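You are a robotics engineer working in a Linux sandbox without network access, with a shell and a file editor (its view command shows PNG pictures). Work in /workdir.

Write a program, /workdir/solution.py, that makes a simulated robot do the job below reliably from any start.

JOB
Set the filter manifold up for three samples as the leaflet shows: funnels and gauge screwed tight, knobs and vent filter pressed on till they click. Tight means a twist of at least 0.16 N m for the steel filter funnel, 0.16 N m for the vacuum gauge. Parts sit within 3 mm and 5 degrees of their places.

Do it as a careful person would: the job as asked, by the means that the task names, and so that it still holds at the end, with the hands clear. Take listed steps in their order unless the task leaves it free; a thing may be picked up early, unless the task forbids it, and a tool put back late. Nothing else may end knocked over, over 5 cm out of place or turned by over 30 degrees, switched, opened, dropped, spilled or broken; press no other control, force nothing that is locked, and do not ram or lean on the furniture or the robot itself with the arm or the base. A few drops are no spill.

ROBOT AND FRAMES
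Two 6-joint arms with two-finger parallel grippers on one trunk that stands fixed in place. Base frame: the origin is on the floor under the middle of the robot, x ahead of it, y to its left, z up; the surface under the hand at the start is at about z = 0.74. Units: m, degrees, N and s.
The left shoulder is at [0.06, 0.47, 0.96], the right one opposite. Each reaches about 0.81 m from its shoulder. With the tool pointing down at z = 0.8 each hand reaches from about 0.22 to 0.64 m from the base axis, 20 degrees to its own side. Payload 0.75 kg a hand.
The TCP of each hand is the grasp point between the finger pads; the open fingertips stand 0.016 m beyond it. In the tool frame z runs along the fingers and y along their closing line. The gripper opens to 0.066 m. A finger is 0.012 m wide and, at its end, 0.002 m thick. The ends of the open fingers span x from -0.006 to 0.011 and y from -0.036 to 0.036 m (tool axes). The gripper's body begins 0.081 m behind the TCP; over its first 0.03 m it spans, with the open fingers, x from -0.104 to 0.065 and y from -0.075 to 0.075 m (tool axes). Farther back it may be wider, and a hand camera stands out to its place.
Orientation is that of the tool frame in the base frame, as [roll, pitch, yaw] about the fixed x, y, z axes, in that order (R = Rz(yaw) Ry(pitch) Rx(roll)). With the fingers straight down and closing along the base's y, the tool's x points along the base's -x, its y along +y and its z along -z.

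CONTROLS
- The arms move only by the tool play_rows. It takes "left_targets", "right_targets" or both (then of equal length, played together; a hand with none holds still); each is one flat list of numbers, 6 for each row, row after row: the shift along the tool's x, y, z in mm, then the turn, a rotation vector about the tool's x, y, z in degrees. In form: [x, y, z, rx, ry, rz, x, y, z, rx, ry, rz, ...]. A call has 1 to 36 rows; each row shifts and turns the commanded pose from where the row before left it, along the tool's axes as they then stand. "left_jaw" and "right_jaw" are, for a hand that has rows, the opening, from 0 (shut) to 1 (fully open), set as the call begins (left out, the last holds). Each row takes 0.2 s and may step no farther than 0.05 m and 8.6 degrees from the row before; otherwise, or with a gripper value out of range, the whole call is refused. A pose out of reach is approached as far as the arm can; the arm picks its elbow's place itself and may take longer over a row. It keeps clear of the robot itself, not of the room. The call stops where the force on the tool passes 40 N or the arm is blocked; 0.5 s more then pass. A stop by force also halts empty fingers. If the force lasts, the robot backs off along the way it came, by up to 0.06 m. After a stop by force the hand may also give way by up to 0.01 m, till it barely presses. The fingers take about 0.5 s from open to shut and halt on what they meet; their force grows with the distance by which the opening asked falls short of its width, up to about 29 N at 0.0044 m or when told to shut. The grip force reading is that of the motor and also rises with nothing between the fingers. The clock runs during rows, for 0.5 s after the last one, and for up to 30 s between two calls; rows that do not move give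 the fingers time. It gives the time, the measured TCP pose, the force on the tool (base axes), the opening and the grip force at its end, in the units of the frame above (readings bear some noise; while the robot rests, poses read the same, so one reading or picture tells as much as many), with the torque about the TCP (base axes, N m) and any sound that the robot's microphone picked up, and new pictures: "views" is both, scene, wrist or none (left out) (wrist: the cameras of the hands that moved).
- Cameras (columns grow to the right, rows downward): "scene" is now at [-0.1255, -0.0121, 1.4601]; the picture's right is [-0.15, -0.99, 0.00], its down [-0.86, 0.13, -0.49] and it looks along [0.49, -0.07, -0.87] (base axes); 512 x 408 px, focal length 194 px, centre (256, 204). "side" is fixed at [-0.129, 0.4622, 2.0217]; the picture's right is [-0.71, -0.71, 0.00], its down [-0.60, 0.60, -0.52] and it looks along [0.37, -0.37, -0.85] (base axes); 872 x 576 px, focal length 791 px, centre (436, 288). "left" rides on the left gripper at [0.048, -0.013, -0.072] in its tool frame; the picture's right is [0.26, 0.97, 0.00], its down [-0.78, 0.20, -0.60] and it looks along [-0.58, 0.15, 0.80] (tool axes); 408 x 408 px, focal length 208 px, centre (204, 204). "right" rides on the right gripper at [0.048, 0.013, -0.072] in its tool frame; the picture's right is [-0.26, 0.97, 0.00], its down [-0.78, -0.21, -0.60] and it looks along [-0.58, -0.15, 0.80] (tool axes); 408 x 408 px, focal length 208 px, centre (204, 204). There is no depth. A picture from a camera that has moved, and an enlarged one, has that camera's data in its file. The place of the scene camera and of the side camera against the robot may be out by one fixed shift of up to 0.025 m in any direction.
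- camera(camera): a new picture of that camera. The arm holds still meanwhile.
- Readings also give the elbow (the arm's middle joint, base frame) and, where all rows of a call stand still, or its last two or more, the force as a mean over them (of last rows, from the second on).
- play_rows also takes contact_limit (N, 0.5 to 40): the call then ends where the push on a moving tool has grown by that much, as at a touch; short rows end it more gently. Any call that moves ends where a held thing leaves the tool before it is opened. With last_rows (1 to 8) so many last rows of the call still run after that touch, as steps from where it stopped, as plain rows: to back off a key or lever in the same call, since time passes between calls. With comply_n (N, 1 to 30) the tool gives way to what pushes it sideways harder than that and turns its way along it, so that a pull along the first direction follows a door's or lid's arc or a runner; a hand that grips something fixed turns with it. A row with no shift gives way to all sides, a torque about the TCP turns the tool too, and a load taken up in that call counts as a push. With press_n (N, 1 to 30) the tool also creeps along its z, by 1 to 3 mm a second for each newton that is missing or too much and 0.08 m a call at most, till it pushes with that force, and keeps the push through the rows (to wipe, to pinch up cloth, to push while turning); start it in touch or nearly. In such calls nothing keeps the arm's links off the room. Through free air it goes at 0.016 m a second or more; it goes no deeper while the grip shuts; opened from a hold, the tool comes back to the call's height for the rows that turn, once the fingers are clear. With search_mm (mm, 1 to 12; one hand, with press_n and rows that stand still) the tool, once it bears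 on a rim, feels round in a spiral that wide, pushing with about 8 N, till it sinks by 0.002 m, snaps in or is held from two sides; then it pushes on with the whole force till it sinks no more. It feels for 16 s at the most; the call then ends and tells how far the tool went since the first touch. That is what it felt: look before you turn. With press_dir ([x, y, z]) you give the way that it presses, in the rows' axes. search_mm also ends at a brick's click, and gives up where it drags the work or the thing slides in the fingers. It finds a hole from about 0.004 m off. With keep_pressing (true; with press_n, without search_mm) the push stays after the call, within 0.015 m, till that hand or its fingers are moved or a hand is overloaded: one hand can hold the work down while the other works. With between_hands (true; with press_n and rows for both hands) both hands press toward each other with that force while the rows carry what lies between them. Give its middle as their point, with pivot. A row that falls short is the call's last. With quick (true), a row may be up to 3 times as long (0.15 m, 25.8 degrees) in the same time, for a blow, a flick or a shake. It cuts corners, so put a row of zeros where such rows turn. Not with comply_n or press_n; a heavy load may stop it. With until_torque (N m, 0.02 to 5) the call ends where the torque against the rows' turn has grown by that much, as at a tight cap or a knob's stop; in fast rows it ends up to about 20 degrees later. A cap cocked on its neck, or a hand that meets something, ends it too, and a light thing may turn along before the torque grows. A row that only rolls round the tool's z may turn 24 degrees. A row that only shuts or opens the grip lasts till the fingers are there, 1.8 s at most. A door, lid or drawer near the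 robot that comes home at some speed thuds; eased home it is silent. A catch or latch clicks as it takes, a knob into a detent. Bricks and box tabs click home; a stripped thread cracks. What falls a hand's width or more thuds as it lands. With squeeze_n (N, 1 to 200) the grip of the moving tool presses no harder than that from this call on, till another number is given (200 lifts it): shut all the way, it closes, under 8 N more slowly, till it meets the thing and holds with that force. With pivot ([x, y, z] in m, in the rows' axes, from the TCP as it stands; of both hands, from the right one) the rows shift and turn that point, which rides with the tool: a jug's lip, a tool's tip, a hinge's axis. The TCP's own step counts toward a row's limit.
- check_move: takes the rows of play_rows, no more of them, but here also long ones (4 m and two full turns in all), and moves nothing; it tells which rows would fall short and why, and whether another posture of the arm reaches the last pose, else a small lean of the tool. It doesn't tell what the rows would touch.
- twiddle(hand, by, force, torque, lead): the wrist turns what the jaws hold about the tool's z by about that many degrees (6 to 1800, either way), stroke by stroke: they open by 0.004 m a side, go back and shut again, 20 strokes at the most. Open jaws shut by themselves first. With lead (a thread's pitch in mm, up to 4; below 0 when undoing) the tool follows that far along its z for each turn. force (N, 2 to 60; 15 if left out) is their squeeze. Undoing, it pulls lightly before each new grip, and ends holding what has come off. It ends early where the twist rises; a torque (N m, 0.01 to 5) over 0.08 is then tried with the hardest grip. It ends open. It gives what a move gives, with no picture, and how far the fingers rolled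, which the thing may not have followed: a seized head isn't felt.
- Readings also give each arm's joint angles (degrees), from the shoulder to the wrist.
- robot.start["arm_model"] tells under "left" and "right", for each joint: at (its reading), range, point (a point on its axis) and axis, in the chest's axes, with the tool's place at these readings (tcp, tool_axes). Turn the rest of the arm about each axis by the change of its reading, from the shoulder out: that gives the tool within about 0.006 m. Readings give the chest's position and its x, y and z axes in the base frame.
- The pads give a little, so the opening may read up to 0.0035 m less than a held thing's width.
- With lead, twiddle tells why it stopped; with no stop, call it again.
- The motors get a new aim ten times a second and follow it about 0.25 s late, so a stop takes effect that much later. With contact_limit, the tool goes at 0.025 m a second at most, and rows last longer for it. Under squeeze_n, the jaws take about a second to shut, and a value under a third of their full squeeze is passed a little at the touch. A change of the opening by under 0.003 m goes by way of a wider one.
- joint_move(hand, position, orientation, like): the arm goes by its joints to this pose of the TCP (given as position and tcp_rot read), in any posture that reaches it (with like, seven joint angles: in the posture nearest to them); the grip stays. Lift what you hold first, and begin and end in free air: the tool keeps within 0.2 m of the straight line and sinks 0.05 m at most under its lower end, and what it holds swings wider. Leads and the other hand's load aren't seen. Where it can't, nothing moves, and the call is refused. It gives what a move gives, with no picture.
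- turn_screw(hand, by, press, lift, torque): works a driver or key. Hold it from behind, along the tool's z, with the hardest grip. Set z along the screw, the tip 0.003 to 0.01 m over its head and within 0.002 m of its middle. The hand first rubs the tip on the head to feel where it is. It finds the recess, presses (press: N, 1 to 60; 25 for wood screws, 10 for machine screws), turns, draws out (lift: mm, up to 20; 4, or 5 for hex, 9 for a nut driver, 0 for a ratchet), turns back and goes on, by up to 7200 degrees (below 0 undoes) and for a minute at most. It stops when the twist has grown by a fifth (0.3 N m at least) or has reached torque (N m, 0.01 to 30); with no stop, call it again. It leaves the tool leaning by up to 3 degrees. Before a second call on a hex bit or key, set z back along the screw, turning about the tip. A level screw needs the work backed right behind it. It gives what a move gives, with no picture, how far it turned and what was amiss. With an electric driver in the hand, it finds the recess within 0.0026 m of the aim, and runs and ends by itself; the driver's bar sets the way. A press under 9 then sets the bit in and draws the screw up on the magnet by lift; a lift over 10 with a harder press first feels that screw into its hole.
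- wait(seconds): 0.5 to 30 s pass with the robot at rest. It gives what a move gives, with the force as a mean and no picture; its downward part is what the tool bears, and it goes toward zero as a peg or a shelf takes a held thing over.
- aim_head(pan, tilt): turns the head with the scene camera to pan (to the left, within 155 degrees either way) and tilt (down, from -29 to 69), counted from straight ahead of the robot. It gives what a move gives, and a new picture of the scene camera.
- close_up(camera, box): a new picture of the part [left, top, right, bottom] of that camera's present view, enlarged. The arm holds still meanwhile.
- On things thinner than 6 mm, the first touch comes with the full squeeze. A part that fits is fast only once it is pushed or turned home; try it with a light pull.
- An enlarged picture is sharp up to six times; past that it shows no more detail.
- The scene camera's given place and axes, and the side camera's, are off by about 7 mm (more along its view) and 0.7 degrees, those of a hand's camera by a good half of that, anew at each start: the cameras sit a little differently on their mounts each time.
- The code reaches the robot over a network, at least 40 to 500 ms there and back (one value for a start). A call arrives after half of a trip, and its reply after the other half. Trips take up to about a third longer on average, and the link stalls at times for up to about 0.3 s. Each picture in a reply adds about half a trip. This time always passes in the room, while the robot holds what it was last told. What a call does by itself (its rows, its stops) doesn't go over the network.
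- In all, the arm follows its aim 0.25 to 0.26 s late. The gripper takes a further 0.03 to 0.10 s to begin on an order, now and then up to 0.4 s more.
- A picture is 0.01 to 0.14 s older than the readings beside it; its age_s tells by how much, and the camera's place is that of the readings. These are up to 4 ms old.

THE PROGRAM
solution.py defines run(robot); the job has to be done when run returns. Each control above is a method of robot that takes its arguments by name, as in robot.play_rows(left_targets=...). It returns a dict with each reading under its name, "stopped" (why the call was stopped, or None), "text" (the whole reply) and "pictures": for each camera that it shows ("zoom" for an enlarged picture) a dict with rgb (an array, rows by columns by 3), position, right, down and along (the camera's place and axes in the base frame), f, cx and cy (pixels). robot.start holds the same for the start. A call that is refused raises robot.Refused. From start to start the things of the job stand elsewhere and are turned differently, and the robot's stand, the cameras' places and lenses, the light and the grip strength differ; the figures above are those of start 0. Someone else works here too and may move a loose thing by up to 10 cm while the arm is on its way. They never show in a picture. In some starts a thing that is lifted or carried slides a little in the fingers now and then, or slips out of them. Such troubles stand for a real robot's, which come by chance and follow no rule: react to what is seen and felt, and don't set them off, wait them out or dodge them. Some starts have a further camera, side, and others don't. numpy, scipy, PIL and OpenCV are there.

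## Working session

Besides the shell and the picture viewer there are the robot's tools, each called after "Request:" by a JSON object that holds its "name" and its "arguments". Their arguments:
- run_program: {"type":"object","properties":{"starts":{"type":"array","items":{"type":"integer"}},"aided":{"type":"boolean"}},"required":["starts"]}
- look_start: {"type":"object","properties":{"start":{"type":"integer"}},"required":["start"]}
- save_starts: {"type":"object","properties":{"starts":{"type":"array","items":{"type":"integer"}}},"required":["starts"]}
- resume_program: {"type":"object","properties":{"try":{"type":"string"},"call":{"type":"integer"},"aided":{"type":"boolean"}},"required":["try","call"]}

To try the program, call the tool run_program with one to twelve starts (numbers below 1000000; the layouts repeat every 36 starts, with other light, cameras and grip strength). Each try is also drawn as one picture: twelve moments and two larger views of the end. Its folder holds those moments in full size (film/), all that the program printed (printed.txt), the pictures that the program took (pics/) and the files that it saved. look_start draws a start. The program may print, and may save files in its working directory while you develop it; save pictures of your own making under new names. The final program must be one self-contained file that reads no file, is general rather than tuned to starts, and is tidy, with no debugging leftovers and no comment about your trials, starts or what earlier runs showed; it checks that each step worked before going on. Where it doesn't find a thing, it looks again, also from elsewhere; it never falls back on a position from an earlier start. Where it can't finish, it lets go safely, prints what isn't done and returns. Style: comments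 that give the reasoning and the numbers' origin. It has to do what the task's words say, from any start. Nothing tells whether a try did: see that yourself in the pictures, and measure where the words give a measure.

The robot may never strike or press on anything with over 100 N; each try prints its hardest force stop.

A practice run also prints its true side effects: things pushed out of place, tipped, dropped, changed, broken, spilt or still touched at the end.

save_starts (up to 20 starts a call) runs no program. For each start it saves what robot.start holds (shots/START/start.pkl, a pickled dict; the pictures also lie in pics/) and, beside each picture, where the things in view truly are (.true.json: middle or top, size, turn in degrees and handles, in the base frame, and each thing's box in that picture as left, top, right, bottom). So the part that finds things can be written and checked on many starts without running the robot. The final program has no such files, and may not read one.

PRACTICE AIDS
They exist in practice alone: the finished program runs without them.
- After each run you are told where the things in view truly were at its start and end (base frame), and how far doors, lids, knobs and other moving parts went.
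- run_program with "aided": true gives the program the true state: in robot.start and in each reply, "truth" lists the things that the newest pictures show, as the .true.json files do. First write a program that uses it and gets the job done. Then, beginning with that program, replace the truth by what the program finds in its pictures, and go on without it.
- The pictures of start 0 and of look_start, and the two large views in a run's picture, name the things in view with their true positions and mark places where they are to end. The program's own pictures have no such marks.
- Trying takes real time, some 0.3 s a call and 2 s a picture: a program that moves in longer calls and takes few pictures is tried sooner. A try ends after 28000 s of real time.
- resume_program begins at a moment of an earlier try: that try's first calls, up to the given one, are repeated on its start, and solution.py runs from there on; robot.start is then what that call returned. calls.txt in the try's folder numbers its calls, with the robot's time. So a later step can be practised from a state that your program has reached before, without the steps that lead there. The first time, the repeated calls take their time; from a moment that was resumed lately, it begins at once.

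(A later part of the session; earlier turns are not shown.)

```bash
cd /workdir && cat src/65_plan.py src/90_run.py
```

```text
# --------------------------------------------------------------------------
# Choosing grips and ways that touch nothing
# --------------------------------------------------------------------------

# The plate that the arms stand on ends so far ahead of a shoulder, beyond it and below it.
PLATE = (0.12, 0.13, 0.127)
# The gap kept on the way: a centimetre of sag, and as much again for cut corners and a load that slides.
ROOM = 0.025
FINGERTIPS = np.array([(-1, 0, 16), (9, 0, 16)]) * MM
# A tool that is tilted against the part's axis reaches farther. Below zero, the
# camera is on its upper side. Only a fallen part can be gripped from the side.
TILTS = (0, 12, 22, 30, 37, 48, 60, -22, -33)
SIDE_TILTS = (75, 90, 110, 135, -70, -90, -110, -130)


def hand_points(opening):
    """Points on the hand's outside, in the tool frame, as side views of it show it."""
    points = []
    for z in np.linspace(16, -54, 8):
        back = (16 - z) / 70
        widths = np.linspace(-1 - 26 * back, 9 + 22 * back, 2 + int(3 * back))
        for x, y, side in product(widths, (6 * back, 2 + 27 * back), (1, -1)):
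            points.append((x, side * (opening / MM / 2 + y), z))
    rail, camera = ((-27, 27), (-76, 76), (-95, -58)), ((40, 68), (-25, 25), (-90, -62))
    bracket, wrist = ((-105, -45), (-30, 30), (-125, -81)), ((-38, 38), (-38, 38), (-225, -125))
    for box in (rail, camera, bracket, wrist):
        grid = np.array(list(product(*[np.linspace(a, b, 2 + (b - a) // 25) for a, b in box])))
        points += [p for p in grid if any(value in ends for value, ends in zip(p, box))]
    return np.array(points) * MM


def arm_cloud(arm, q, points):
    """These points of the tool at the joints q, followed by some on the forearm's underside."""
    tool = arm.true_pose(q)
    elbow = arm.shoulder + arm.errors[:3] + turn(Z, q[0]) @ turn(Y, q[1]) @ UPPER_ARM
    return np.vstack([apply(tool, points), np.linspace(apply(tool, -Z * HAND), elbow, 12) - Z * 0.035])


def past_plate(arm, cloud):
    """How far each point is ahead of the plate, beyond its end and above it."""
    return (cloud - arm.shoulder - arm.errors[:3]) * (1, arm.sign, 1) - np.array(PLATE) * (1, 1, -1)


def plate_gap(arm, cloud):
    return past_plate(arm, cloud).max(1).min()


def past_posts(cloud, posts):
    """How far each point is beside each of the posts near by, and how far above it."""
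    low, high = cloud.min(0) - 0.08, cloud.max(0) + 0.08
    posts = posts[np.all((posts[:, :2] > low[:2]) & (posts[:, :2] < high[:2]), axis=1)]
    return cdist(cloud[:, :2], posts[:, :2]) - posts[:, 2], cloud[:, 2:] - posts[:, 3]


def clearance(arm, q, points, posts):
    """The least gap between the things around and the forearm or these points of the tool."""
    cloud = arm_cloud(arm, q, points)
    # Only the fingers may come near the table.
    over_table = cloud[:len(points)][points[:, 2] < -0.05, 2].min() - TABLE
    return min(over_table, plate_gap(arm, cloud), np.maximum(*past_posts(cloud, posts)).min(initial=0.05))


# ---- Grips

def grip_pose(kind, tilt):
    """A part in the tool frame, gripped with the tool tilted about its closing line."""
    # Flat parts lie in the middle of the fingertips, screwed ones on the wrist's axis.
    point = np.array([0.5, 0, 2] if kind.fixing == "screwed" else [4, 0, 13]) * MM
    R = turn(Y, -tilt) @ DOWN
    height = kind.band if tilt in SIDE_TILTS else kind.tip - ((FINGERTIPS - point) @ R[2]).min()
    return inv(pose(Z * height - R @ point, R))


def depth(kind, tool, held):
    """How far the fingertips reach down past the top of the part between them."""
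    return bulk(kind, tool @ held)[:, 2].max() - apply(tool, FINGERTIPS)[:, 2].min()


def open_for(kind):
    """8 mm a side clear the part and spare its neighbours."""
    return min(FULLY_OPEN, kind.width + 16 * MM)


def tool_for(place, yaw, held):
    """The tool's pose when the part that it holds is at a place, turned by yaw about its axis."""
    return place @ pose(rotation=turn(Z, yaw)) @ inv(held)


# All parts are round, so the yaw is free, and may differ between taking and putting.
# Each term of a cost comes to about 1 where a grip begins to be awkward in that respect.
Grip = namedtuple("Grip", "cost arm tilt yaw")


def cheapest(options):
    return min(options, key=lambda option: option[0], default=None)


def alike(options, grip):
    """The options that hold a part with the same hand and tilt as this grip."""
    return [g for g in options if g.arm is grip.arm and g.tilt == grip.tilt]


def grips(arms, kind, place, posts, rise, tilts=TILTS + SIDE_TILTS):
    """All ways in which a hand can come down from so high on a part at this place."""
    points = hand_points(open_for(kind))
    # What the part stands on is not in the way.
    posts = posts[norm(posts[:, :2] - place[:2, 3], axis=1) > 5 * MM]
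    found = []
    for arm, tilt, yaw in product(arms, tilts, range(-180, 180, 15)):
        tool = tool_for(place, yaw, grip_pose(kind, tilt))
        slant, above = 180 - lean(tool), raised(tool, rise)
        # Coming straight down, the fingers pass a part only if they close within 10 degrees of level.
        if slant > max(TILTS) + 3 or abs(tool[2, 1]) > 0.18:
            continue
        if in_range(q := arm.joints(tool)) and in_range(high := arm.joints(above)):
            gap = min(clearance(arm, q, points, posts), plate_gap(arm, apply(above, points)) + 5 * MM)
            if gap > 3 * MM:
                # A nearly straight elbow leaves no reach for corrections.
                stretch = max(0, 40 - min(q[2], high[2])) / 7
                cost = 0.04 / min(gap, ROOM) + stretch + (q[5] / 150) ** 4 + (slant / 22) ** 2
                found.append(Grip(cost, arm, tilt, yaw))
    return found


def transfers(takes, puts):
    """(cost, take, put) for each hand and tilt that can do both."""
    found = []
    for grip in {(g.arm.side, g.tilt): g for g in takes}.values():
        take, put = cheapest(alike(takes, grip)), cheapest(alike(puts, grip))
        if put:
            found.append((take.cost + put.cost, take, put))
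    return found


def stroke(options, grip):
    """The lowest and the highest yaw to which the hand can turn from this grip without a break."""
    yaws = {g.yaw % 360 for g in alike(options, grip)}
    low = high = grip.yaw
    while (low - 15) % 360 in yaws and high - low < 330:
        low -= 15
    while (high + 15) % 360 in yaws and high - low < 330:
        high += 15
    return low, high


# ---- Ways

def lifted(arm, q, height):
    """The joints on the way up or down to a height: straight, but drawn in as far
    as the reach demands and leaning away from the edge of the plate."""
    tool, path = arm.true_pose(q), []
    inward = unit((arm.shoulder - tool[:3, 3]) * (1, 1, 0))
    for z in np.linspace(tool[2, 3], height, 2 + int(abs(height - tool[2, 3]) / 0.01))[1:]:
        if z > TABLE + 0.05 and plate_gap(arm, tool[None, :3, 3]) < 0.045:
            tool[0, 3] += abs(z - tool[2, 3])
        tool[2, 3] = z
        while arm.joints(tool)[2] < min(q[2], 32) - 0.5:
            tool[:3, 3] += inward * 0.5 * MM
        # Of the roll's two readings beyond a half turn, the one that goes on from here.
        path.append(np.clip(q + (arm.joints(tool) - q + 180) % 360 - 180, *JOINT_RANGE))
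    return path


def clear_place(arm, q, points, posts, floor):
    """The lowest place straight over or under the tool's, and not under the floor, that has
    ROOM all round. Over the table it keeps 1 cm more, for a funnel to fall clear of the fingers."""
    cloud = arm_cloud(arm, q, points)
    beside, above = past_posts(cloud, posts)
    plate = past_plate(arm, cloud)
    gaps = np.r_[cloud[:, 2] - TABLE - 0.01, above[beside < ROOM], plate[plate[:, :2].max(1) < ROOM, 2]]
    x, y, z = arm.true_pose(q)[:3, 3]
    return x, y, max(z + ROOM - gaps.min(), floor)


def cheapest_track(start, goal, toll):
    """The joints from start to goal, in steps of about 2 cm, with the least sum of tolls. Each step
    may change to the next of nine lanes, in which the arm is drawn in by about 2.5 cm more."""
    far = abs(goal - start)
    tracks = {0: (0, [start])}
    for middle in np.linspace(start, goal, 5 + int(far[:3].max() / 2 + far[5] / 12))[1:]:
        before, tracks = tracks, {}
        for lane in range(min(max(before) + 2, 9)):
            q = np.clip(middle + lane * np.array([0, -4, 6, 0, -2, 0]), *JOINT_RANGE)
            cost, track = cheapest((cost + 0.02 * (lane != last), track)
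                                   for last, (cost, track) in before.items() if abs(lane - last) <= 1)
            tracks[lane] = (cost + toll(q), [*track, q])
    return tracks[0][1]


def route(arm, goal, opening, posts, edge):
    """The joints on a way to the goal that clears all. A load is carried low, round tall things
    rather than over them, and away from the table's edge: if it falls, it can be picked up again.
    An empty hand stays up at the higher end's level."""
    points = hand_points(max(opening, arm.opening))
    ends = arm.tool[2, 3] + 0.01, arm.true_pose(goal)[2, 3]
    floor = TABLE if arm.load else max(ends)
    if arm.load:
        points = np.vstack([points, bulk(arm.load.kind, arm.held)])
    # A wall that either end is close to may be passed as closely, since it is too tall to get over.
    posts, walls = posts.copy(), posts[:, 3] == WALL_TOP
    gap = min(clearance(arm, q, points, posts[walls]) for q in (arm.q, goal))
    posts[walls, 2] -= ROOM - np.clip(gap - 2 * MM, 8 * MM, ROOM)

    def toll(q):
        """Within 8 cm of the edge, each centimetre counts like three of height."""
        x, _, z = clear_place(arm, q, points, posts, floor)
        return z + (3 * max(0, edge + 0.08 - x) if arm.load else 0)

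    path = track = cheapest_track(arm.q, goal, toll)
    # Twice, because lifting draws a stretched arm in, and so over other things.
    for _ in range(2):
        places = np.array([clear_place(arm, q, points, posts, floor) for q in path])
        places[[0, -1], 2] = np.maximum(places[[0, -1], 2], ends)
        # Ramps of 3 in 2 reach each height 15 mm before it is needed.
        heights = (places[:, 2] - 1.5 * np.maximum(cdist(places[:, :2], places[:, :2]) - 0.015, 0)).max(1)
        path = [lifted(arm, q, z)[-1] for q, z in zip(track, heights)]
    return [*lifted(arm, arm.q, heights[0]), *path[1:-1], *lifted(arm, goal, heights[-1])[::-1], goal]


def run(robot):
    job = Job(robot)
    try:
        job.assemble()
    except Exception as trouble:  # whatever it is, the hands must still let go safely
        print(f"Giving up: {trouble}.")
    job.clear_hands()
    missing = Counter(seat.kind.name for seat in SEATS[len(job.bench.filled):])
    if missing:
        print("Not fitted:", ", ".join(f"{count} x {name}" for name, count in missing.items()))
    else:
        print("The manifold is set up for three samples.")
```

```bash
cd /workdir && cat src/70_job.py
```

```text
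# --------------------------------------------------------------------------
# The job
# --------------------------------------------------------------------------

# The task asks for 0.16 N m. The joints' friction shows in the reading by up to 0.1, so
# that FIRM proves it; the thread's end stop reads above HARD.
FIRM, HARD = 0.25, 0.45
# With this squeeze (N) the pads slip at about HARD, so that they can't strip a thread.
TURNING_GRIP = 18
# A load is looked at so high over its place: near enough to see both, yet clear if it has slid.
HOVER = 0.022
ATTEMPTS = 7  # for each seat


class Job:
    def __init__(self, robot):
        self.robot = robot
        self.bench = Bench(robot)
        self.left, self.right = self.arms = Arm(robot, "left"), Arm(robot, "right")
        self.tried, self.failed = [], []  # the grips of this attempt at a seat, and of those before

    def assemble(self):
        self.prepare()
        for seat in SEATS:
            self.failed = []
            for attempt in range(ATTEMPTS):
                self.tried = []
                try:
                    if attempt:
                        self.survey(seat, attempt)
                    self.install(seat)
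                    break
                except (Trouble, self.robot.Refused) as trouble:
                    print(f"Setback: {trouble}.")
                    self.failed += self.tried
                    self.clear_hands()
            else:
                raise Trouble(f"the {seat.kind.name} could not be fitted")

    def prepare(self):
        for arm in self.arms:
            arm.set_aim(arm.parked)
        self.bench.locate()
        # Each hand looks at the manifold from its own side, well above the funnels.
        self.calibrate(self.left, (-0.1, 0.27, 0.2), yaw=-75)
        self.calibrate(self.right, (-0.08, -0.08, 0.18), yaw=45)
        self.sweep()

    def install(self, seat):
        """Fills a seat, or goes on with the part that is on it already."""
        kind, begun = seat.kind, False
        if part := self.bench.unchecked:
            grip = cheapest(self.puts(seat))
            self.bench.unchecked = None
            self.pick(part, grip)
            # What may have caught on its thread or stem must not be pulled off again.
            begun = kind.fixing != "laid" and self.offset(grip.arm, seat)[2] < seat.thread + 3 * MM
        else:
            grip = self.fetch(seat)
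            self.tried.append(grip)
        arm = grip.arm
        arm.heard = ""
        if not begun:
            self.lower(arm, seat, grip.yaw)
        try:
            if kind.fixing == "pressed":
                self.press_home(arm, seat)
            if kind.fixing == "screwed":
                self.screw_home(arm, seat, grip, begun)
        finally:
            self.let_go(arm)
            self.sight_seat(arm, seat, expected=True)
        self.inspect(arm, seat)

    def inspect(self, arm, seat):
        """Counts a seat as done if its part is seen within the task's 3 mm and 5 degrees."""
        bench, kind = self.bench, seat.kind
        if not bench.unchecked:
            raise Trouble(f"the {kind.name} is not seen on its seat")
        off = inv(bench.place(seat)) @ bench.unchecked.pose
        if norm(apply(off, kind.middle) - kind.middle) > 3 * MM or lean(off) > 5:
            raise Trouble(f"the {kind.name} does not sit right")
        if kind.fixing == "pressed" and arm.click == "pop":
            raise Trouble(f"the {kind.name} has popped loose")
        bench.loose.remove(bench.unchecked)
        bench.filled.append(seat)
        bench.unchecked = None

    # ---- Getting about

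    def travel(self, arm, goal, opening=None):
        other = self.left if arm is self.right else self.right
        # Only one arm at a time may be swung toward the middle.
        if other.q[0] * other.sign < -12 and goal[0] * arm.sign < -12:
            self.park(other)
        arm.follow(route(arm, goal, opening or 0, self.bench.posts(), self.bench.edge), opening=opening)

    def park(self, arm):
        if norm(arm.q - arm.parked) > 5:
            self.travel(arm, arm.parked)

    def clear_hands(self):
        """Puts down what the hands still hold and parks them; after a stop, once more."""
        for arm, _ in product(self.arms, range(2)):
            try:
                if arm.load:
                    self.put_aside(arm)
                self.park(arm)
            except (Trouble, self.robot.Refused) as trouble:
                print(f"Setback: {trouble}.")

    # ---- Looking. At its true pose, half or more of a thing's edges are found; by chance, a third at most.

    def calibrate(self, arm, place, yaw):
        """Finds how a hand's camera sits, and by the manifold how far the arm's readings are out."""
        first = View(self.robot.start["pictures"][arm.side])
        for shift, more in ((0, 0), (0.04, 25), (-0.02, -25)):
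            lookout = pose(place + (X - Z) * shift, turn(Z, yaw + more) @ DOWN)
            self.travel(arm, arm.joints(self.bench.manifold @ lookout), FULLY_OPEN)
            view = arm.view()
            with suppress(Trouble):
                arm.find_camera([first, view])
                self.sight_manifold(arm, view, tries=200)
                return
        raise Trouble(f"the {arm.side} camera does not show the fingers and the manifold")

    def survey(self, seat, attempt):
        """After a setback anything may have moved: searches the table and the seat anew."""
        bench, kind = self.bench, seat.kind
        views = bench.close_ups()
        bench.follow_manifold(views)
        expected, bench.unchecked = bool(bench.unchecked), None
        bench.looks, bench.found = [], []
        # From afar, a part on the seat looks like one on the table behind it; a hand must tell which.
        bench.scan(views, bench.camera, [(kind.shape, bench.place(seat))])
        if kind in bench.take_stock() or expected:
            _, arm, tilt, yaw = cheapest(self.puts(seat))
            above = raised(bench.place(seat), seat.entry + kind.height - kind.tip + 0.02)
            self.travel(arm, arm.joints(tool_for(above, yaw, grip_pose(kind, tilt))), open_for(kind))
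            self.sight_seat(arm, seat, expected)
        self.sweep(aside=(-0.09, 0, 0.09)[attempt % 3])
        bench.find_fallen()

    def sweep(self, aside=0):
        """Looks with the hands for what the scene camera doesn't show, first under the plate's edge.
        From 21 cm up, these pictures overlap and cover the arms' reach."""
        near, far = product([0.26], (-0.68, -0.38, -0.1, 0.2)), product([0.46], (0.15, -0.25, -0.65))
        for x, y in (*near, *far):
            if not self.bench.take_stock():
                return
            arm = self.left if y > 0 else self.right
            lookout = pose((x, y + aside, TABLE + 0.21) + arm.errors[:3], DOWN)
            self.travel(arm, arm.joints(lookout), FULLY_OPEN)
            self.bench.scan([arm.view()], arm.camera, [(fingers(arm.opening), arm.tool)])
        self.bench.take_stock()

    def sight_manifold(self, arm, view, tries=30, shaken=False):
        """Finds the hand's place against the manifold. That stands loose, so tightening may shift it."""
        bench = self.bench
        for doubt, count in ((sliding(3, 1) if shaken else sliding(0.3, 0.05), tries), (sliding(12, 4), 200)):
            f = arm.sight(view, bench.assembly(), bench.manifold, doubt, bench.loose_things(), count)
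            if f.share > 0.42:
                bench.manifold = levelled(arm.learn(f, bench.manifold, doubt), TABLE)
                return
        raise Trouble(f"the {arm.side} camera does not show the manifold")

    def sight_part(self, arm, part, tries, least):
        """Finds a part from close by; the scene camera places it to about 5 mm."""
        doubt = lying(part.kind, part.pose, 5) if part.fallen else sliding(5)
        others = self.bench.fixed_things() + self.bench.loose_things(but=part)
        f = arm.sight(arm.view(), [(part.kind.shape, HERE)], part.pose, doubt, others, tries)
        if f.share < least:
            raise Trouble(f"the {part.kind.name} is not where it was")
        part.pose = arm.learn(f, part.pose, doubt)

    @staticmethod
    def sight_load(arm, view):
        """Finds how the load sits in the fingers; if it has slid, by a wider search."""
        kind = arm.load.kind
        pads = pose(apply(inv(arm.held), Z * 0.01))

        def look(held, aside, down, degrees, tries):
            # The pads leave it free only to slide between them and to swing about their closing line.
            cov = spread((aside, 0.4, down), (1, degrees, 0.3), pads)
            return fit(view, [(kind.shape, HERE)], inv(arm.mount) @ held, cov, arm.screens([])[:1], tries)

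        f = look(arm.held, 1.5, 1.5, 3, tries=12)
        if f.share < 0.55 or f.surprise > 2:
            f = max(f, look(arm.held @ pose(-6 * MM * Z), 3, 7, 6, tries=90), key=lambda f: f.share)
        if f.share < 0.4 and arm.load.fallen:
            # Held from the side, its weight may have swung it far.
            swung = [pads @ pose(rotation=turn(Y, angle)) @ inv(pads) for angle in range(-60, 61, 10)]
            f = max((look(arm.held @ T, 4, 4, 4, tries=40) for T in swung), key=lambda f: f.share)
        if f.share < 0.4 or arm.opening < kind.width / 2:
            raise Trouble(f"the {kind.name} has slipped")
        arm.held = arm.mount @ f.T

    def sight_seat(self, arm, seat, expected):
        """Looks whether a part is on this seat, and how; it becomes the unchecked one."""
        bench, kind, view = self.bench, seat.kind, arm.view()
        part = Part(kind, bench.place(seat))
        bench.loose.append(part)
        self.sight_manifold(arm, view, shaken=kind.fixing == "screwed")

        def look(height, cov, tries):
            guess = inv(arm.camera) @ raised(bench.place(seat), height)
            return fit(view, [(kind.shape, HERE)], guess, cov, arm.screens([]), tries)

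        f, perched = look(0, spread(1.5, 2), tries=6), look(4 * MM, spread(3, 5), tries=60)
        if perched.share > f.share + 0.1:
            f = perched
        # Its outline is like that of the part beneath, so where no hand has left it, the colour must agree.
        proven = f.share > 0.45 and paint_share(view, kind, f.T, arm.screens([])) > 0.3
        if proven or (expected and f.share > 0.35):
            part.pose, bench.unchecked = arm.camera @ f.T, part
        else:
            bench.loose.remove(part)

    # ---- Planning

    def varied(self, options):
        """Makes grips like those that failed dearer, so that the next attempt has another view."""
        def likeness(grip):
            return sum((g.yaw - grip.yaw + 40) % 360 < 80 for g in self.failed if g.arm is grip.arm)

        return [grip._replace(cost=grip.cost + 0.7 * likeness(grip)) for grip in options]

    def grips_at(self, part, T):
        return grips(self.arms, part.kind, T, self.bench.posts(but=part), rise=0.04)

    def puts(self, seat):
        """The grips at a seat. An upright hand works most exactly, and screwing wants long strokes."""
        bench, kind = self.bench, seat.kind
        puts = grips(self.arms, kind, bench.place(seat), bench.posts(but=bench.unchecked), seat.entry + 0.02)
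        if not puts:
            raise Trouble(f"no hand can reach the seat of the {kind.name}")
        puts = [g._replace(cost=g.cost + (g.tilt / 20) ** 2) for g in self.varied(puts)]
        if kind.fixing == "screwed":
            for i, g in enumerate(puts):
                low, high = stroke(puts, g)
                short = 60 / (g.yaw - low + 15) + 300 / (high - low + 1)
                puts[i] = g._replace(cost=g.cost + (g.tilt / 15) ** 2 + short)
        return puts

    def best_view(self, arm, seat):
        """Of the grips at a seat that suit the load, the one from which the camera sees the manifold best.
        Near edges count most, and the tube's flanks not at all: they say nothing about places along it."""
        found = []
        for grip in alike(self.puts(seat), arm.grip):
            T = inv(tool_for(raised(seat.pose, seat.entry), grip.yaw, arm.held) @ arm.mount)
            points, ways = outline(arm.last_view, self.bench.assembly(), T, arm.screens([]), pixels=8)
            worth = np.sum((0.15 / apply(T, points[abs(ways[:, 1]) < 0.999])[:, 2]) ** 2)
            found.append(grip._replace(cost=grip.cost + 25 / np.sqrt(worth + 1)))
        if not found:
            raise Trouble(f"the {seat.kind.name} can't be seated in this grip")
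        return cheapest(found)

    def spots(self, part, take, put):
        """Free spots of the table, 6 cm apart. First come those that have room, keep
        off the edge and are within easy reach, about 0.5 m, for the hands of both grips."""
        bench, posts = self.bench, self.bench.posts(but=part)
        xs = np.arange(bench.edge + 0.04, bench.manifold[0, 3] + 0.16, 0.01)
        spots = np.array(list(product(xs, bench.manifold[1, 3] + np.arange(-0.45, 0.45, 0.01), [TABLE])))
        room = (cdist(spots[:, :2], posts[:, :2]) - posts[:, 2]).min(1) - part.kind.radius
        first, second = [norm(spots[:, :2] - grip.arm.shoulder[:2], axis=1) for grip in (take, put)]
        worth = np.minimum(room, 0.1 if part.fallen else 0.05)
        worth -= 0.4 * np.maximum(bench.edge + 0.08 - spots[:, 0], 0)
        worth -= np.maximum(second - 0.54, 0) + 0.1 * abs(first - 0.5)
        worth -= np.maximum(first - 0.56 - HAND * np.sin(np.radians(abs(take.tilt))), 0) / 2
        worth[room < 0.015] = -np.inf
        while np.isfinite(worth.max()):
            spot = spots[worth.argmax()]
            worth[norm(spots - spot, axis=1) < 0.06] = -np.inf
            yield spot

    def via(self, part, takes, T, puts):
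        """The way to get from one of the takes to one of the puts by putting the
        part down at T in between, as (cost, take, put, T); or None."""
        there = self.grips_at(part, T)
        first, second = cheapest(transfers(takes, there)), cheapest(transfers(there, puts))
        return first and second and (first[0] + second[0], *first[1:], T)

    def relay(self, part, takes, puts):
        """The best of three such ways over free spots of the table."""
        spots = self.spots(part, cheapest(takes), cheapest(puts))
        return cheapest(islice(filter(None, (self.via(part, takes, pose(spot), puts) for spot in spots)), 3))

    def stand_up(self, part, takes):
        """The next move that rights a fallen part. The wrist can swing it upright
        only from some headings; from the others, it is laid round first."""
        ways = []
        for spot in islice(self.spots(part, cheapest(takes), cheapest(takes)), 6):
            upright = self.grips_at(part, pose(spot))
            ways += [(*way, pose(spot)) for way in transfers(takes, upright)]
            ways += [self.via(part, takes, part.kind.resting(spot, 90, heading), upright)
                     for heading in range(0, 360, 30)]
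        return cheapest(filter(None, ways))

    def plan(self, kind, puts):
        """Which part to take, and how: (cost, take, put, spot, part). With a
        spot, it is to be put down there for the other hand or a better grip."""
        found = []
        for part in self.bench.loose:
            if part.kind is kind and (takes := self.varied(self.grips_at(part, part.pose))):
                if part.fallen:
                    way = self.stand_up(part, takes)
                else:
                    found += [(*way, None, part) for way in transfers(takes, puts)]
                    # A relay adds two grips, of which each costs 1.6 at the least.
                    direct = found and cheapest(found)[0] <= cheapest(takes).cost + cheapest(puts).cost + 3.2
                    way = None if direct else self.relay(part, takes, puts)
                if way:
                    found.append((*way, part))
        if not found:
            raise Trouble(f"no {kind.name} is in sight and in reach")
        return cheapest(found)

    # ---- Taking and putting down

    def fetch(self, seat):
        """Gets a part for a seat into a hand that can fit it; gives the grip for that.
        Righting a part and handing it over take four moves at the most."""
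        puts = self.puts(seat)
        for _ in range(5):
            _, take, put, spot, part = self.plan(seat.kind, puts)
            self.pick(part, take)
            if spot is None:
                return self.best_view(take.arm, seat)
            self.put_down(take.arm, spot, put.yaw)
        raise Trouble(f"the {seat.kind.name} does not get within reach")

    def pick(self, part, grip):
        arm, kind = grip.arm, part.kind
        self.tried.append(grip)
        held = grip_pose(kind, grip.tilt)

        def grasp(height):
            return raised(tool_for(part.pose, grip.yaw, held), height)

        clear = depth(kind, grasp(0), held)
        self.travel(arm, arm.joints(grasp(clear + 0.02)), open_for(kind))
        self.sight_part(arm, part, tries=30, least=0.45)
        arm.follow(arm.line(grasp(clear + 8 * MM)) + arm.line(grasp(4 * MM), grasp(clear + 8 * MM)))
        # The second look is in the hand's shadow, where fewer edges show.
        self.sight_part(arm, part, tries=6, least=0.37)
        arm.steer(grasp(0), within=(1.5, 1))
        arm.held = inv(arm.tool) @ tool_for(part.pose, grip.yaw, HERE)
        arm.held[1, 3] = 0  # the fingers centre it
        arm.jaws(0)
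        arm.load, arm.grip = part, grip
        if not arm.grips(kind):
            self.let_go(arm)
            raise Trouble(f"the fingers missed the {kind.name}")
        self.bench.loose.remove(part)

    def put_down(self, arm, spot, yaw):
        part = arm.load
        self.travel(arm, arm.joints(tool_for(raised(spot, HOVER), yaw, arm.held)))
        self.sight_load(arm, arm.view())
        # The soft joints turn 2 mm too deep into a light touch.
        arm.move(tool_for(raised(spot, -2 * MM), yaw, arm.held), free=False)
        self.let_go(arm)
        part.pose = spot
        self.bench.loose.append(part)

    def put_aside(self, arm):
        """Lets a load down on a free spot by touch, since it may have slid by any amount."""
        try:
            arm.relax()
            if arm.opening > arm.load.kind.width / 2:
                way = self.relay(arm.load, [arm.grip], [arm.grip])
                put, spot = way[2:] if way else (arm.grip, arm.load.pose)
                self.travel(arm, arm.joints(tool_for(raised(spot, HOVER), put.yaw, arm.held)))
                arm.press(3, rows=10)
        finally:
            self.let_go(arm)

    @staticmethod
    def let_go(arm):
        """Opens the fingers and lifts them 15 mm clear of the part."""
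        kind = arm.load.kind
        arm.jaws(open_for(kind))
        arm.load = None
        arm.follow(lifted(arm, arm.q, arm.tool[2, 3] + depth(kind, arm.tool, arm.held) + 0.015), free=False)

    # ---- Fitting

    def offset(self, arm, seat):
        """Where the load is, counted from its seat."""
        return (inv(self.bench.place(seat)) @ arm.tool @ arm.held)[:3, 3]

    def lower(self, arm, seat, yaw):
        """Lines the load up over its seat by sight and lets it down. Load and manifold are found
        in one picture, so that the camera's errors cancel. If it lands on a rim, it is lifted again."""
        def goal(height):
            return tool_for(raised(self.bench.place(seat), height), yaw, arm.held)

        def look():
            view = arm.view()
            self.sight_load(arm, view)
            self.sight_manifold(arm, view)

        self.travel(arm, arm.joints(goal(seat.entry + HOVER)))
        for _ in range(3):
            look()
            arm.move(goal(seat.entry + 5 * MM))
            look()
            arm.steer(goal(seat.entry + 1.5 * MM), within=(0.9, 2))
            if seat.entry - seat.thread > 0.015:
                # On a funnel's long way down, the hand is lined up once more.
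                arm.steer(goal(seat.thread + 5 * MM), within=(1, 2.5), free=False)
            if seat.kind.fixing == "laid":
                arm.steer(goal(0), within=(0.8, 1.2), free=False)
            else:
                arm.move(goal(seat.thread - 2 * MM), free=False)
            if self.offset(arm, seat)[2] > seat.thread + 1.5 * MM:
                # A light push tells a rim from joints that merely stick.
                arm.press(5, rows=6)
            if self.offset(arm, seat)[2] < seat.thread + 2 * MM:
                return
            arm.move(goal(seat.entry + 0.012), free=False)
        raise Trouble(f"the {seat.kind.name} does not go onto its seat")

    @staticmethod
    def press_home(arm, seat):
        """Pushes ever harder till the click. A part may have clicked home unheard; then it
        resists a light pull, and does so twice running, as sticking joints seldom do."""
        resisted = 0
        for newtons in (9, 13, 16, 16):
            arm.press(newtons, rows=5)
            if arm.click == "snap" or resisted == 2:
                return
            home = arm.tool
            arm.move(raised(home, 4 * MM), free=False)
            resisted = resisted + 1 if arm.tool[2, 3] < home[2, 3] + 1.5 * MM else 0
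            arm.move(home, free=False)
        raise Trouble(f"the {seat.kind.name} does not click home")

    def screw_home(self, arm, seat, grip, begun):
        """Turns the load clockwise, stroke by stroke, till it is tight. The turn is
        about the thread's own axis, so that a tilted hand can do it too."""
        kind, axis = seat.kind, self.bench.place(seat)
        free = grips([arm], kind, axis, self.bench.posts(), seat.thread + 5 * MM, [grip.tilt])
        low, high = stroke(free, grip)
        yaw, whole = grip.yaw, 360 * kind.turns
        to_go = whole * np.clip(self.offset(arm, seat)[2] / seat.thread, 0, 1) if begun else whole

        def at(angle, left, lower=0):
            return tool_for(raised(axis, seat.thread * max(left, 0) / whole - lower), angle, arm.held)

        def turn_by(degrees, **options):
            """Bears down by 2 mm to keep the thread engaged; gives the degrees that the hand has turned."""
            steps = np.linspace(0, degrees, 2 + int(degrees / 7.1))[1:]
            aims, _ = arm.leads([arm.joints(at(yaw - step, to_go - step, 2 * MM)) for step in steps])
            arm.rows(aims[1:], **options)
            return -np.degrees(to_step(inv(at(yaw, 0) @ arm.held) @ arm.tool @ arm.held)[5])

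        arm.jaws(0, TURNING_GRIP)
        firm = 0  # the steps since the twist has passed FIRM
        for _ in range(300):
            if yaw - low < 7:
                arm.jaws(open_for(kind))
                arm.held = grip_pose(kind, grip.tilt)
                arm.follow([arm.joints(at(angle, to_go)) for angle in np.linspace(yaw, high, 60)])
                yaw = high
                arm.jaws(0, TURNING_GRIP)
            # Two turns too many mean that the thread has not caught.
            if to_go < -720 or not arm.grips(kind):
                break
            # A stop on torque comes up to 20 degrees late, so the end is felt for in single rows.
            if begun or firm or to_go < 40 or arm.reply["stopped"]:
                turned = turn_by(7)
            else:
                turned = turn_by(min(yaw - low, to_go - 28, 160), until_torque=FIRM)
            yaw, to_go = yaw - turned, to_go - turned
            # On a part that turns no more, the fingers slip or walk off sideways and drag the manifold.
            walked = norm(self.offset(arm, seat)[:2]) > 4 * MM
            firm = firm + 1 if arm.twist > FIRM or (firm and (walked or to_go < 40)) else 0
            if (firm >= 2 and (walked or arm.twist > HARD)) or (firm >= 5 and arm.twist > FIRM):
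                arm.relax()
                return
        raise Trouble(f"the {kind.name} does not get tight")
```

```bash
cd /workdir && grep -h "inspect lid" runs/02[368]_*/printed.txt | cut -c1-140 | head -100; grep -h "PEEK" runs/028_*/printed.txt | cut -c1-160 | head -60; cat dev/e12.py
```

```text
   #590 fit inspect lid sh 0.84 n 144 sur 0.4 [-0.1 -0.3 -0.4 -0.2 -0.4  0. ]
   #607 fit inspect lid sh 0.76 n 133 sur 0.2 [ 0.   0.3 -0.1 -0.  -0.1 -0. ]
   #624 fit inspect lid sh 0.84 n 148 sur 0.4 [ 0.1  0.6 -0.1 -0.   0.2 -0. ]
   #513 fit inspect lid sh 0.71 n 128 sur 0.3 [-0.   0.3 -0.2 -0.1 -0.3  0. ]
   #528 fit inspect lid sh 0.73 n 133 sur 0.3 [ 0.5  0.   0.2 -0.   0.1 -0. ]
   #546 fit inspect lid sh 0.71 n 139 sur 0.7 [-0.   0.8 -0.5 -0.4 -0.5  0. ]
   #575 fit inspect lid sh 0.77 n 135 sur 0.3 [-0.1 -0.2 -0.3 -0.1 -0.2 -0. ]
   #591 fit inspect lid sh 0.77 n 136 sur 0.1 [ 0.1 -0.   0.1  0.1 -0.  -0. ]
   #606 fit inspect lid sh 0.77 n 133 sur 0.5 [-0.4 -0.2  0.4  0.2  0.4 -0. ]
   #547 fit inspect lid sh 0.78 n 145 sur 0.3 [ 0.4  0.1 -0.3 -0.  -0.  -0. ]
   #563 fit inspect lid sh 0.79 n 145 sur 0.4 [ 0.3  0.4 -0.1 -0.  -0.3 -0. ]
   #582 fit inspect lid sh 0.62 n 127 sur 0.7 [-0.3  0.  -0.9  0.3 -0.7 -0. ]
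   #523 fit inspect lid sh 0.81 n 150 sur 0.3 [ 0.2  0.3 -0.1  0.1 -0.  -0. ]
   #540 fit inspect lid sh 0.78 n 144 sur 0.4 [ 0.1  0.5 -0.3 -0.  -0.2 -0. ]
   #560 fit inspect lid sh 0.81 n 150 sur 0.3 [ 0.  -0.  -0.4  0.1 -0.  -0. ]
   #562 fit inspect lid sh 0.77 n 141 sur 0.4 [-0.1 -0.6 -0.2 -0.1  0.  -0. ]
   #578 fit inspect lid sh 0.74 n 136 sur 0.3 [0.2 0.1 0.4 0.3 0.1 0. ]
   #595 fit inspect lid sh 0.75 n 98 sur 0.9 [-0.1  0.2  1.   0.8  0.8  0. ]
   #526 fit inspect lid sh 0.75 n 144 sur 0.5 [-0.3 -0.3 -0.5  0.  -0.1 -0. ]
   #544 fit inspect lid sh 0.81 n 154 sur 0.5 [ 0.2  0.6 -0.2  0.1 -0.3 -0. ]
   #563 fit inspect lid sh 0.75 n 83 sur 0.7 [-0.8 -0.1 -0.7 -0.   0.5 -0. ]
   #566 fit inspect lid sh 0.77 n 132 sur 0.4 [-0.4  0.2 -0.3  0.1 -0.3  0. ]
   #583 fit inspect lid sh 0.80 n 138 sur 0.4 [ 0.5  0.1 -0.2  0.1  0.1 -0. ]
   #598 fit inspect lid sh 0.81 n 142 sur 0.3 [-0.1  0.1 -0.4  0.1 -0.1 -0. ]
   #562 fit inspect lid sh 0.75 n 135 sur 0.4 [-0.2  0.1 -0.5  0.1 -0.2 -0. ]
   #581 fit inspect lid sh 0.77 n 139 sur 0.4 [ 0.5  0.1  0.2  0.1 -0.1 -0. ]
   #596 fit inspect lid sh 0.80 n 144 sur 0.4 [ 0.1  0.2 -0.4 -0.1 -0.3  0. ]
   #529 fit inspect lid sh 0.81 n 138 sur 0.6 [ 0.4 -0.4 -0.6  0.1 -0.4  0. ]
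   #544 fit inspect lid sh 0.77 n 136 sur 0.4 [ 0.1  0.1 -0.5  0.3 -0.4 -0. ]
   #561 fit inspect lid sh 0.82 n 143 sur 0.5 [-0.2 -0.2 -0.6  0.3 -0.2 -0. ]
   #541 fit inspect lid sh 0.78 n 142 sur 0.4 [ 0.5  0.1 -0.2 -0.1 -0.2 -0. ]
   #556 fit inspect lid sh 0.81 n 148 sur 0.3 [ 0.3  0.3  0.  -0.  -0.3  0. ]
   #573 fit inspect lid sh 0.69 n 127 sur 0.6 [ 0.2 -0.4 -0.7 -0.1 -0.4  0. ]
   #528 fit inspect lid sh 0.76 n 133 sur 0.4 [ 0.4 -0.2 -0.4 -0.1 -0.3 -0. ]
   #543 fit inspect lid sh 0.69 n 122 sur 0.3 [-0.3 -0.2  0.3  0.1  0.  -0. ]
   #559 fit inspect lid sh 0.83 n 146 sur 0.4 [ 0.3  0.4  0.2 -0.  -0.1 -0. ]
   #508 fit inspect lid sh 0.75 n 135 sur 0.4 [ 0.3 -0.2 -0.4  0.  -0.2 -0. ]
   #523 fit inspect lid sh 0.80 n 143 sur 0.4 [ 0.3  0.3 -0.4  0.  -0.3 -0. ]
   #539 fit inspect lid sh 0.79 n 140 sur 0.4 [ 0.2 -0.1 -0.5  0.3 -0.3 -0. ]
   #539 fit inspect lid sh 0.76 n 129 sur 0.5 [ 0.4  0.5 -0.1  0.   0.3 -0. ]
   #555 fit inspect lid sh 0.71 n 121 sur 0.3 [ 0.3  0.1 -0.2  0.  -0.1  0. ]
   #574 fit inspect lid sh 0.78 n 136 sur 0.3 [ 0.1  0.2 -0.3  0.2  0.  -0. ]
   #687 fit inspect lid sh 0.79 n 143 sur 0.2 [-0.1  0.3 -0.1  0.1 -0.1  0. ]
   #702 fit inspect lid sh 0.73 n 126 sur 0.2 [ 0.2 -0.   0.1 -0.1 -0.1 -0. ]
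   #719 fit inspect lid sh 0.76 n 132 sur 0.7 [-0.1 -0.   0.9  0.3  0.5 -0. ]
   #543 fit inspect lid sh 0.78 n 133 sur 0.3 [-0.1 -0.2 -0.3  0.1  0.  -0. ]
   #559 fit inspect lid sh 0.77 n 131 sur 0.2 [ 0.2 -0.1 -0.2  0.1 -0.1 -0. ]
   #576 fit inspect lid sh 0.77 n 133 sur 0.4 [ 0.4  0.4  0.2 -0.1  0.  -0. ]
   #557 fit inspect lid sh 0.73 n 135 sur 0.4 [-0.   0.6 -0.2 -0.1  0.2  0. ]
   #573 fit inspect lid sh 0.77 n 139 sur 0.3 [-0.3  0.  -0.4  0.1  0.  -0. ]
   #589 fit inspect lid sh 0.86 n 111 sur 0.5 [ 0.3 -0.1 -0.6  0.1  0.5  0.1]
   #577 fit inspect lid sh 0.76 n 135 sur 0.3 [ 0.3  0.   0.4 -0.   0.1  0. ]
   #596 fit inspect lid sh 0.76 n 135 sur 0.2 [-0.1  0.2  0.1  0.  -0.2 -0. ]
   #613 fit inspect lid sh 0.88 n 109 sur 0.7 [-0.6 -0.1  0.  -0.2  1.2  0. ]
   #541 fit inspect lid sh 0.77 n 143 sur 0.2 [ 0.3  0.1  0.1  0.  -0.1 -0. ]
   #557 fit inspect lid sh 0.73 n 134 sur 0.2 [ 0.2  0.2 -0.2  0.  -0.2 -0. ]
   #575 fit inspect lid sh 0.79 n 147 sur 0.5 [-0.4 -0.  -0.6  0.1 -0.1  0. ]
   #522 fit inspect lid sh 0.80 n 142 sur 0.3 [ 0.3  0.2 -0.2 -0.  -0.3  0. ]
   #540 fit inspect lid sh 0.79 n 138 sur 0.2 [ 0.2  0.1 -0.   0.1 -0.4 -0. ]
   #555 fit inspect lid sh 0.81 n 144 sur 0.5 [-0.6 -0.1 -0.5 -0.  -0.2  0. ]
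   #584 fit inspect lid sh 0.81 n 143 sur 0.2 [-0.   0.3 -0.  -0.  -0.2  0. ]
   #604 fit inspect lid sh 0.78 n 138 sur 0.5 [-0.7 -0.1 -0.1  0.  -0.3 -0. ]
   #624 fit inspect lid sh 0.76 n 136 sur 0.3 [-0.  -0.4 -0.1 -0.3  0.   0. ]
   #557 fit inspect lid sh 0.77 n 141 sur 0.2 [ 0.2  0.1 -0.1  0.  -0.   0. ]
   #572 fit inspect lid sh 0.78 n 142 sur 0.3 [-0.2  0.  -0.3  0.1 -0.4  0. ]
   #589 fit inspect lid sh 0.79 n 143 sur 0.4 [ 0.   0.6 -0.2 -0.1 -0.  -0. ]
   #501 fit inspect lid sh 0.77 n 140 sur 0.3 [-0.2  0.1 -0.4  0.1 -0.  -0. ]
   #519 fit inspect lid sh 0.76 n 138 sur 0.2 [ 0.1 -0.1 -0.2  0.3 -0.1  0. ]
   #534 fit inspect lid sh 0.74 n 134 sur 0.5 [-0.4 -0.4 -0.2  0.3  0.1 -0. ]
   #898 fit inspect lid sh 0.43 n 74 sur 2.4 [-1.9 -1.   0.4  0.7 -3.7 -0. ]
   #913 fit inspect lid sh 0.81 n 150 sur 0.4 [ 0.5 -0.1 -0.3  0.  -0.1  0. ]
   #923 fit inspect lid sh 0.86 n 153 sur 0.3 [ 0.4 -0.1  0.1  0.1  0.2  0. ]
   #941 fit inspect lid sh 0.82 n 150 sur 0.4 [-0.3 -0.2 -0.4 -0.2 -0.3  0. ]
   #943 fit inspect lid sh 0.53 n 92 sur 1.3 [-0.  -0.1 -1.8  0.   1.2  0. ]
   #960 fit inspect lid sh 0.81 n 148 sur 0.3 [ 0.1  0.5 -0.2  0.1 -0.   0. ]
   #962 fit inspect lid sh 0.57 n 99 sur 1.7 [ 0.1 -0.2 -2.4  0.1  0.5 -0. ]
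   #978 fit inspect lid sh 0.82 n 159 sur 0.3 [ 0.2  0.4 -0.2  0.2  0.   0. ]
   #915 fit inspect lid sh 0.57 n 99 sur 1.5 [ 0.1 -0.3 -2.2 -0.   0.9  0. ]
   #930 fit inspect lid sh 0.74 n 139 sur 0.4 [ 0.4  0.3 -0.  -0.  -0.1  0. ]
   #940 fit inspect lid sh 0.84 n 151 sur 0.4 [ 0.6  0.1 -0.   0.2 -0.  -0. ]
   #955 fit inspect lid sh 0.85 n 158 sur 0.2 [ 0.1 -0.3 -0.1 -0.3 -0.  -0. ]
   #957 fit inspect lid sh 0.59 n 101 sur 1.5 [ 0.2 -0.1 -2.3  0.2  0.6  0. ]
   #972 fit inspect lid sh 0.77 n 143 sur 0.3 [-0.   0.5 -0.   0.  -0.2  0. ]
   #974 fit inspect lid sh 0.57 n 101 sur 1.5 [ 0.1  0.1 -2.1  0.1  0.9  0. ]
   #989 fit inspect lid sh 0.78 n 144 sur 0.4 [-0.5 -0.1 -0.3  0.1  0.  -0. ]
   #922 fit inspect lid sh 0.50 n 79 sur 2.7 [-0.9 -0.1 -1.2 -1.1 -4.8 -0.1]
   #938 fit inspect lid sh 0.72 n 126 sur 0.5 [-0.4 -0.5 -0.1  0.2 -0.1 -0. ]
   #948 fit inspect lid sh 0.84 n 141 sur 0.6 [-0.2 -0.7 -0.3 -0.1  0.3  0. ]
   #967 fit inspect lid sh 0.86 n 146 sur 0.2 [ 0.2  0.  -0.2  0.1 -0.2 -0. ]
   #969 fit inspect lid sh 0.54 n 91 sur 1.6 [ 0.1 -0.2 -2.1 -0.2  1.2  0. ]
   #985 fit inspect lid sh 0.71 n 124 sur 0.4 [0.1 0.4 0.2 0.1 0.3 0. ]
   #987 fit inspect lid sh 0.53 n 88 sur 1.6 [ 0.1 -0.1 -2.4  0.1  0.2 -0. ]
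   #1004 fit inspect lid sh 0.68 n 139 sur 0.8 [ 0.3 -0.  -1.   0.1 -0.7 -0. ]
   fit PEEK gauge False
   fit PEEK vent False
   fit PEEK support False
   fit PEEK support False
   fit PEEK support False
   fit PEEK funnel False
   fit PEEK funnel False
   fit PEEK funnel False
   fit PEEK lid False
   fit PEEK lid True
   fit PEEK lid True
   fit PEEK gauge False
   fit PEEK vent False
   fit PEEK support False
   fit PEEK support False
   fit PEEK support False
   fit PEEK funnel False
   fit PEEK funnel False
   fit PEEK funnel False
   fit PEEK lid False
   fit PEEK lid True
   fit PEEK lid True
   fit PEEK gauge False
   fit PEEK vent False
   fit PEEK support False
   fit PEEK support False
   fit PEEK support False
   fit PEEK funnel False
   fit PEEK funnel False
   fit PEEK funnel False
   fit PEEK lid False
   fit PEEK lid False
   fit PEEK lid True
# injected faults
def experiment(robot):
    done=Counter();old=Job.inspect
    def inspect(job,arm,seat):
        done[seat.kind]+=1
        if done[seat.kind]==1: raise Trouble('INJECTED after '+seat.kind.name)
        old(job,arm,seat)
    Job.inspect=inspect
    rows=Arm.rows;cnt=Counter()
    def new(arm,aims,opening=None,**o):
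        r=rows(arm,aims,opening,**o)
        if 'until_torque' in o:
            cnt[arm.load.kind]+=1
            if cnt[arm.load.kind] in (3,14): raise Trouble('INJECTED in screwing')
        return r
    Arm.rows=new
    def peek(job,seat):
        if job.failed or job.bench.unchecked or seat.kind in (KNOB,HOLDER,RING): return
        b,kind=job.bench,seat.kind;_, arm, tilt, yaw = cheapest(job.puts(seat))
        above = raised(b.place(seat), seat.entry + kind.height - kind.tip + 0.02)
        job.travel(arm, arm.joints(tool_for(above, yaw, grip_pose(kind, tilt))), open_for(kind))
        job.sight_seat(arm, seat, False);print('   fit PEEK',short(kind),bool(b.unchecked))
        if b.unchecked: b.loose.remove(b.unchecked);b.unchecked=None
    before(Job,'install',peek)
    _run(robot);_tilted()
```

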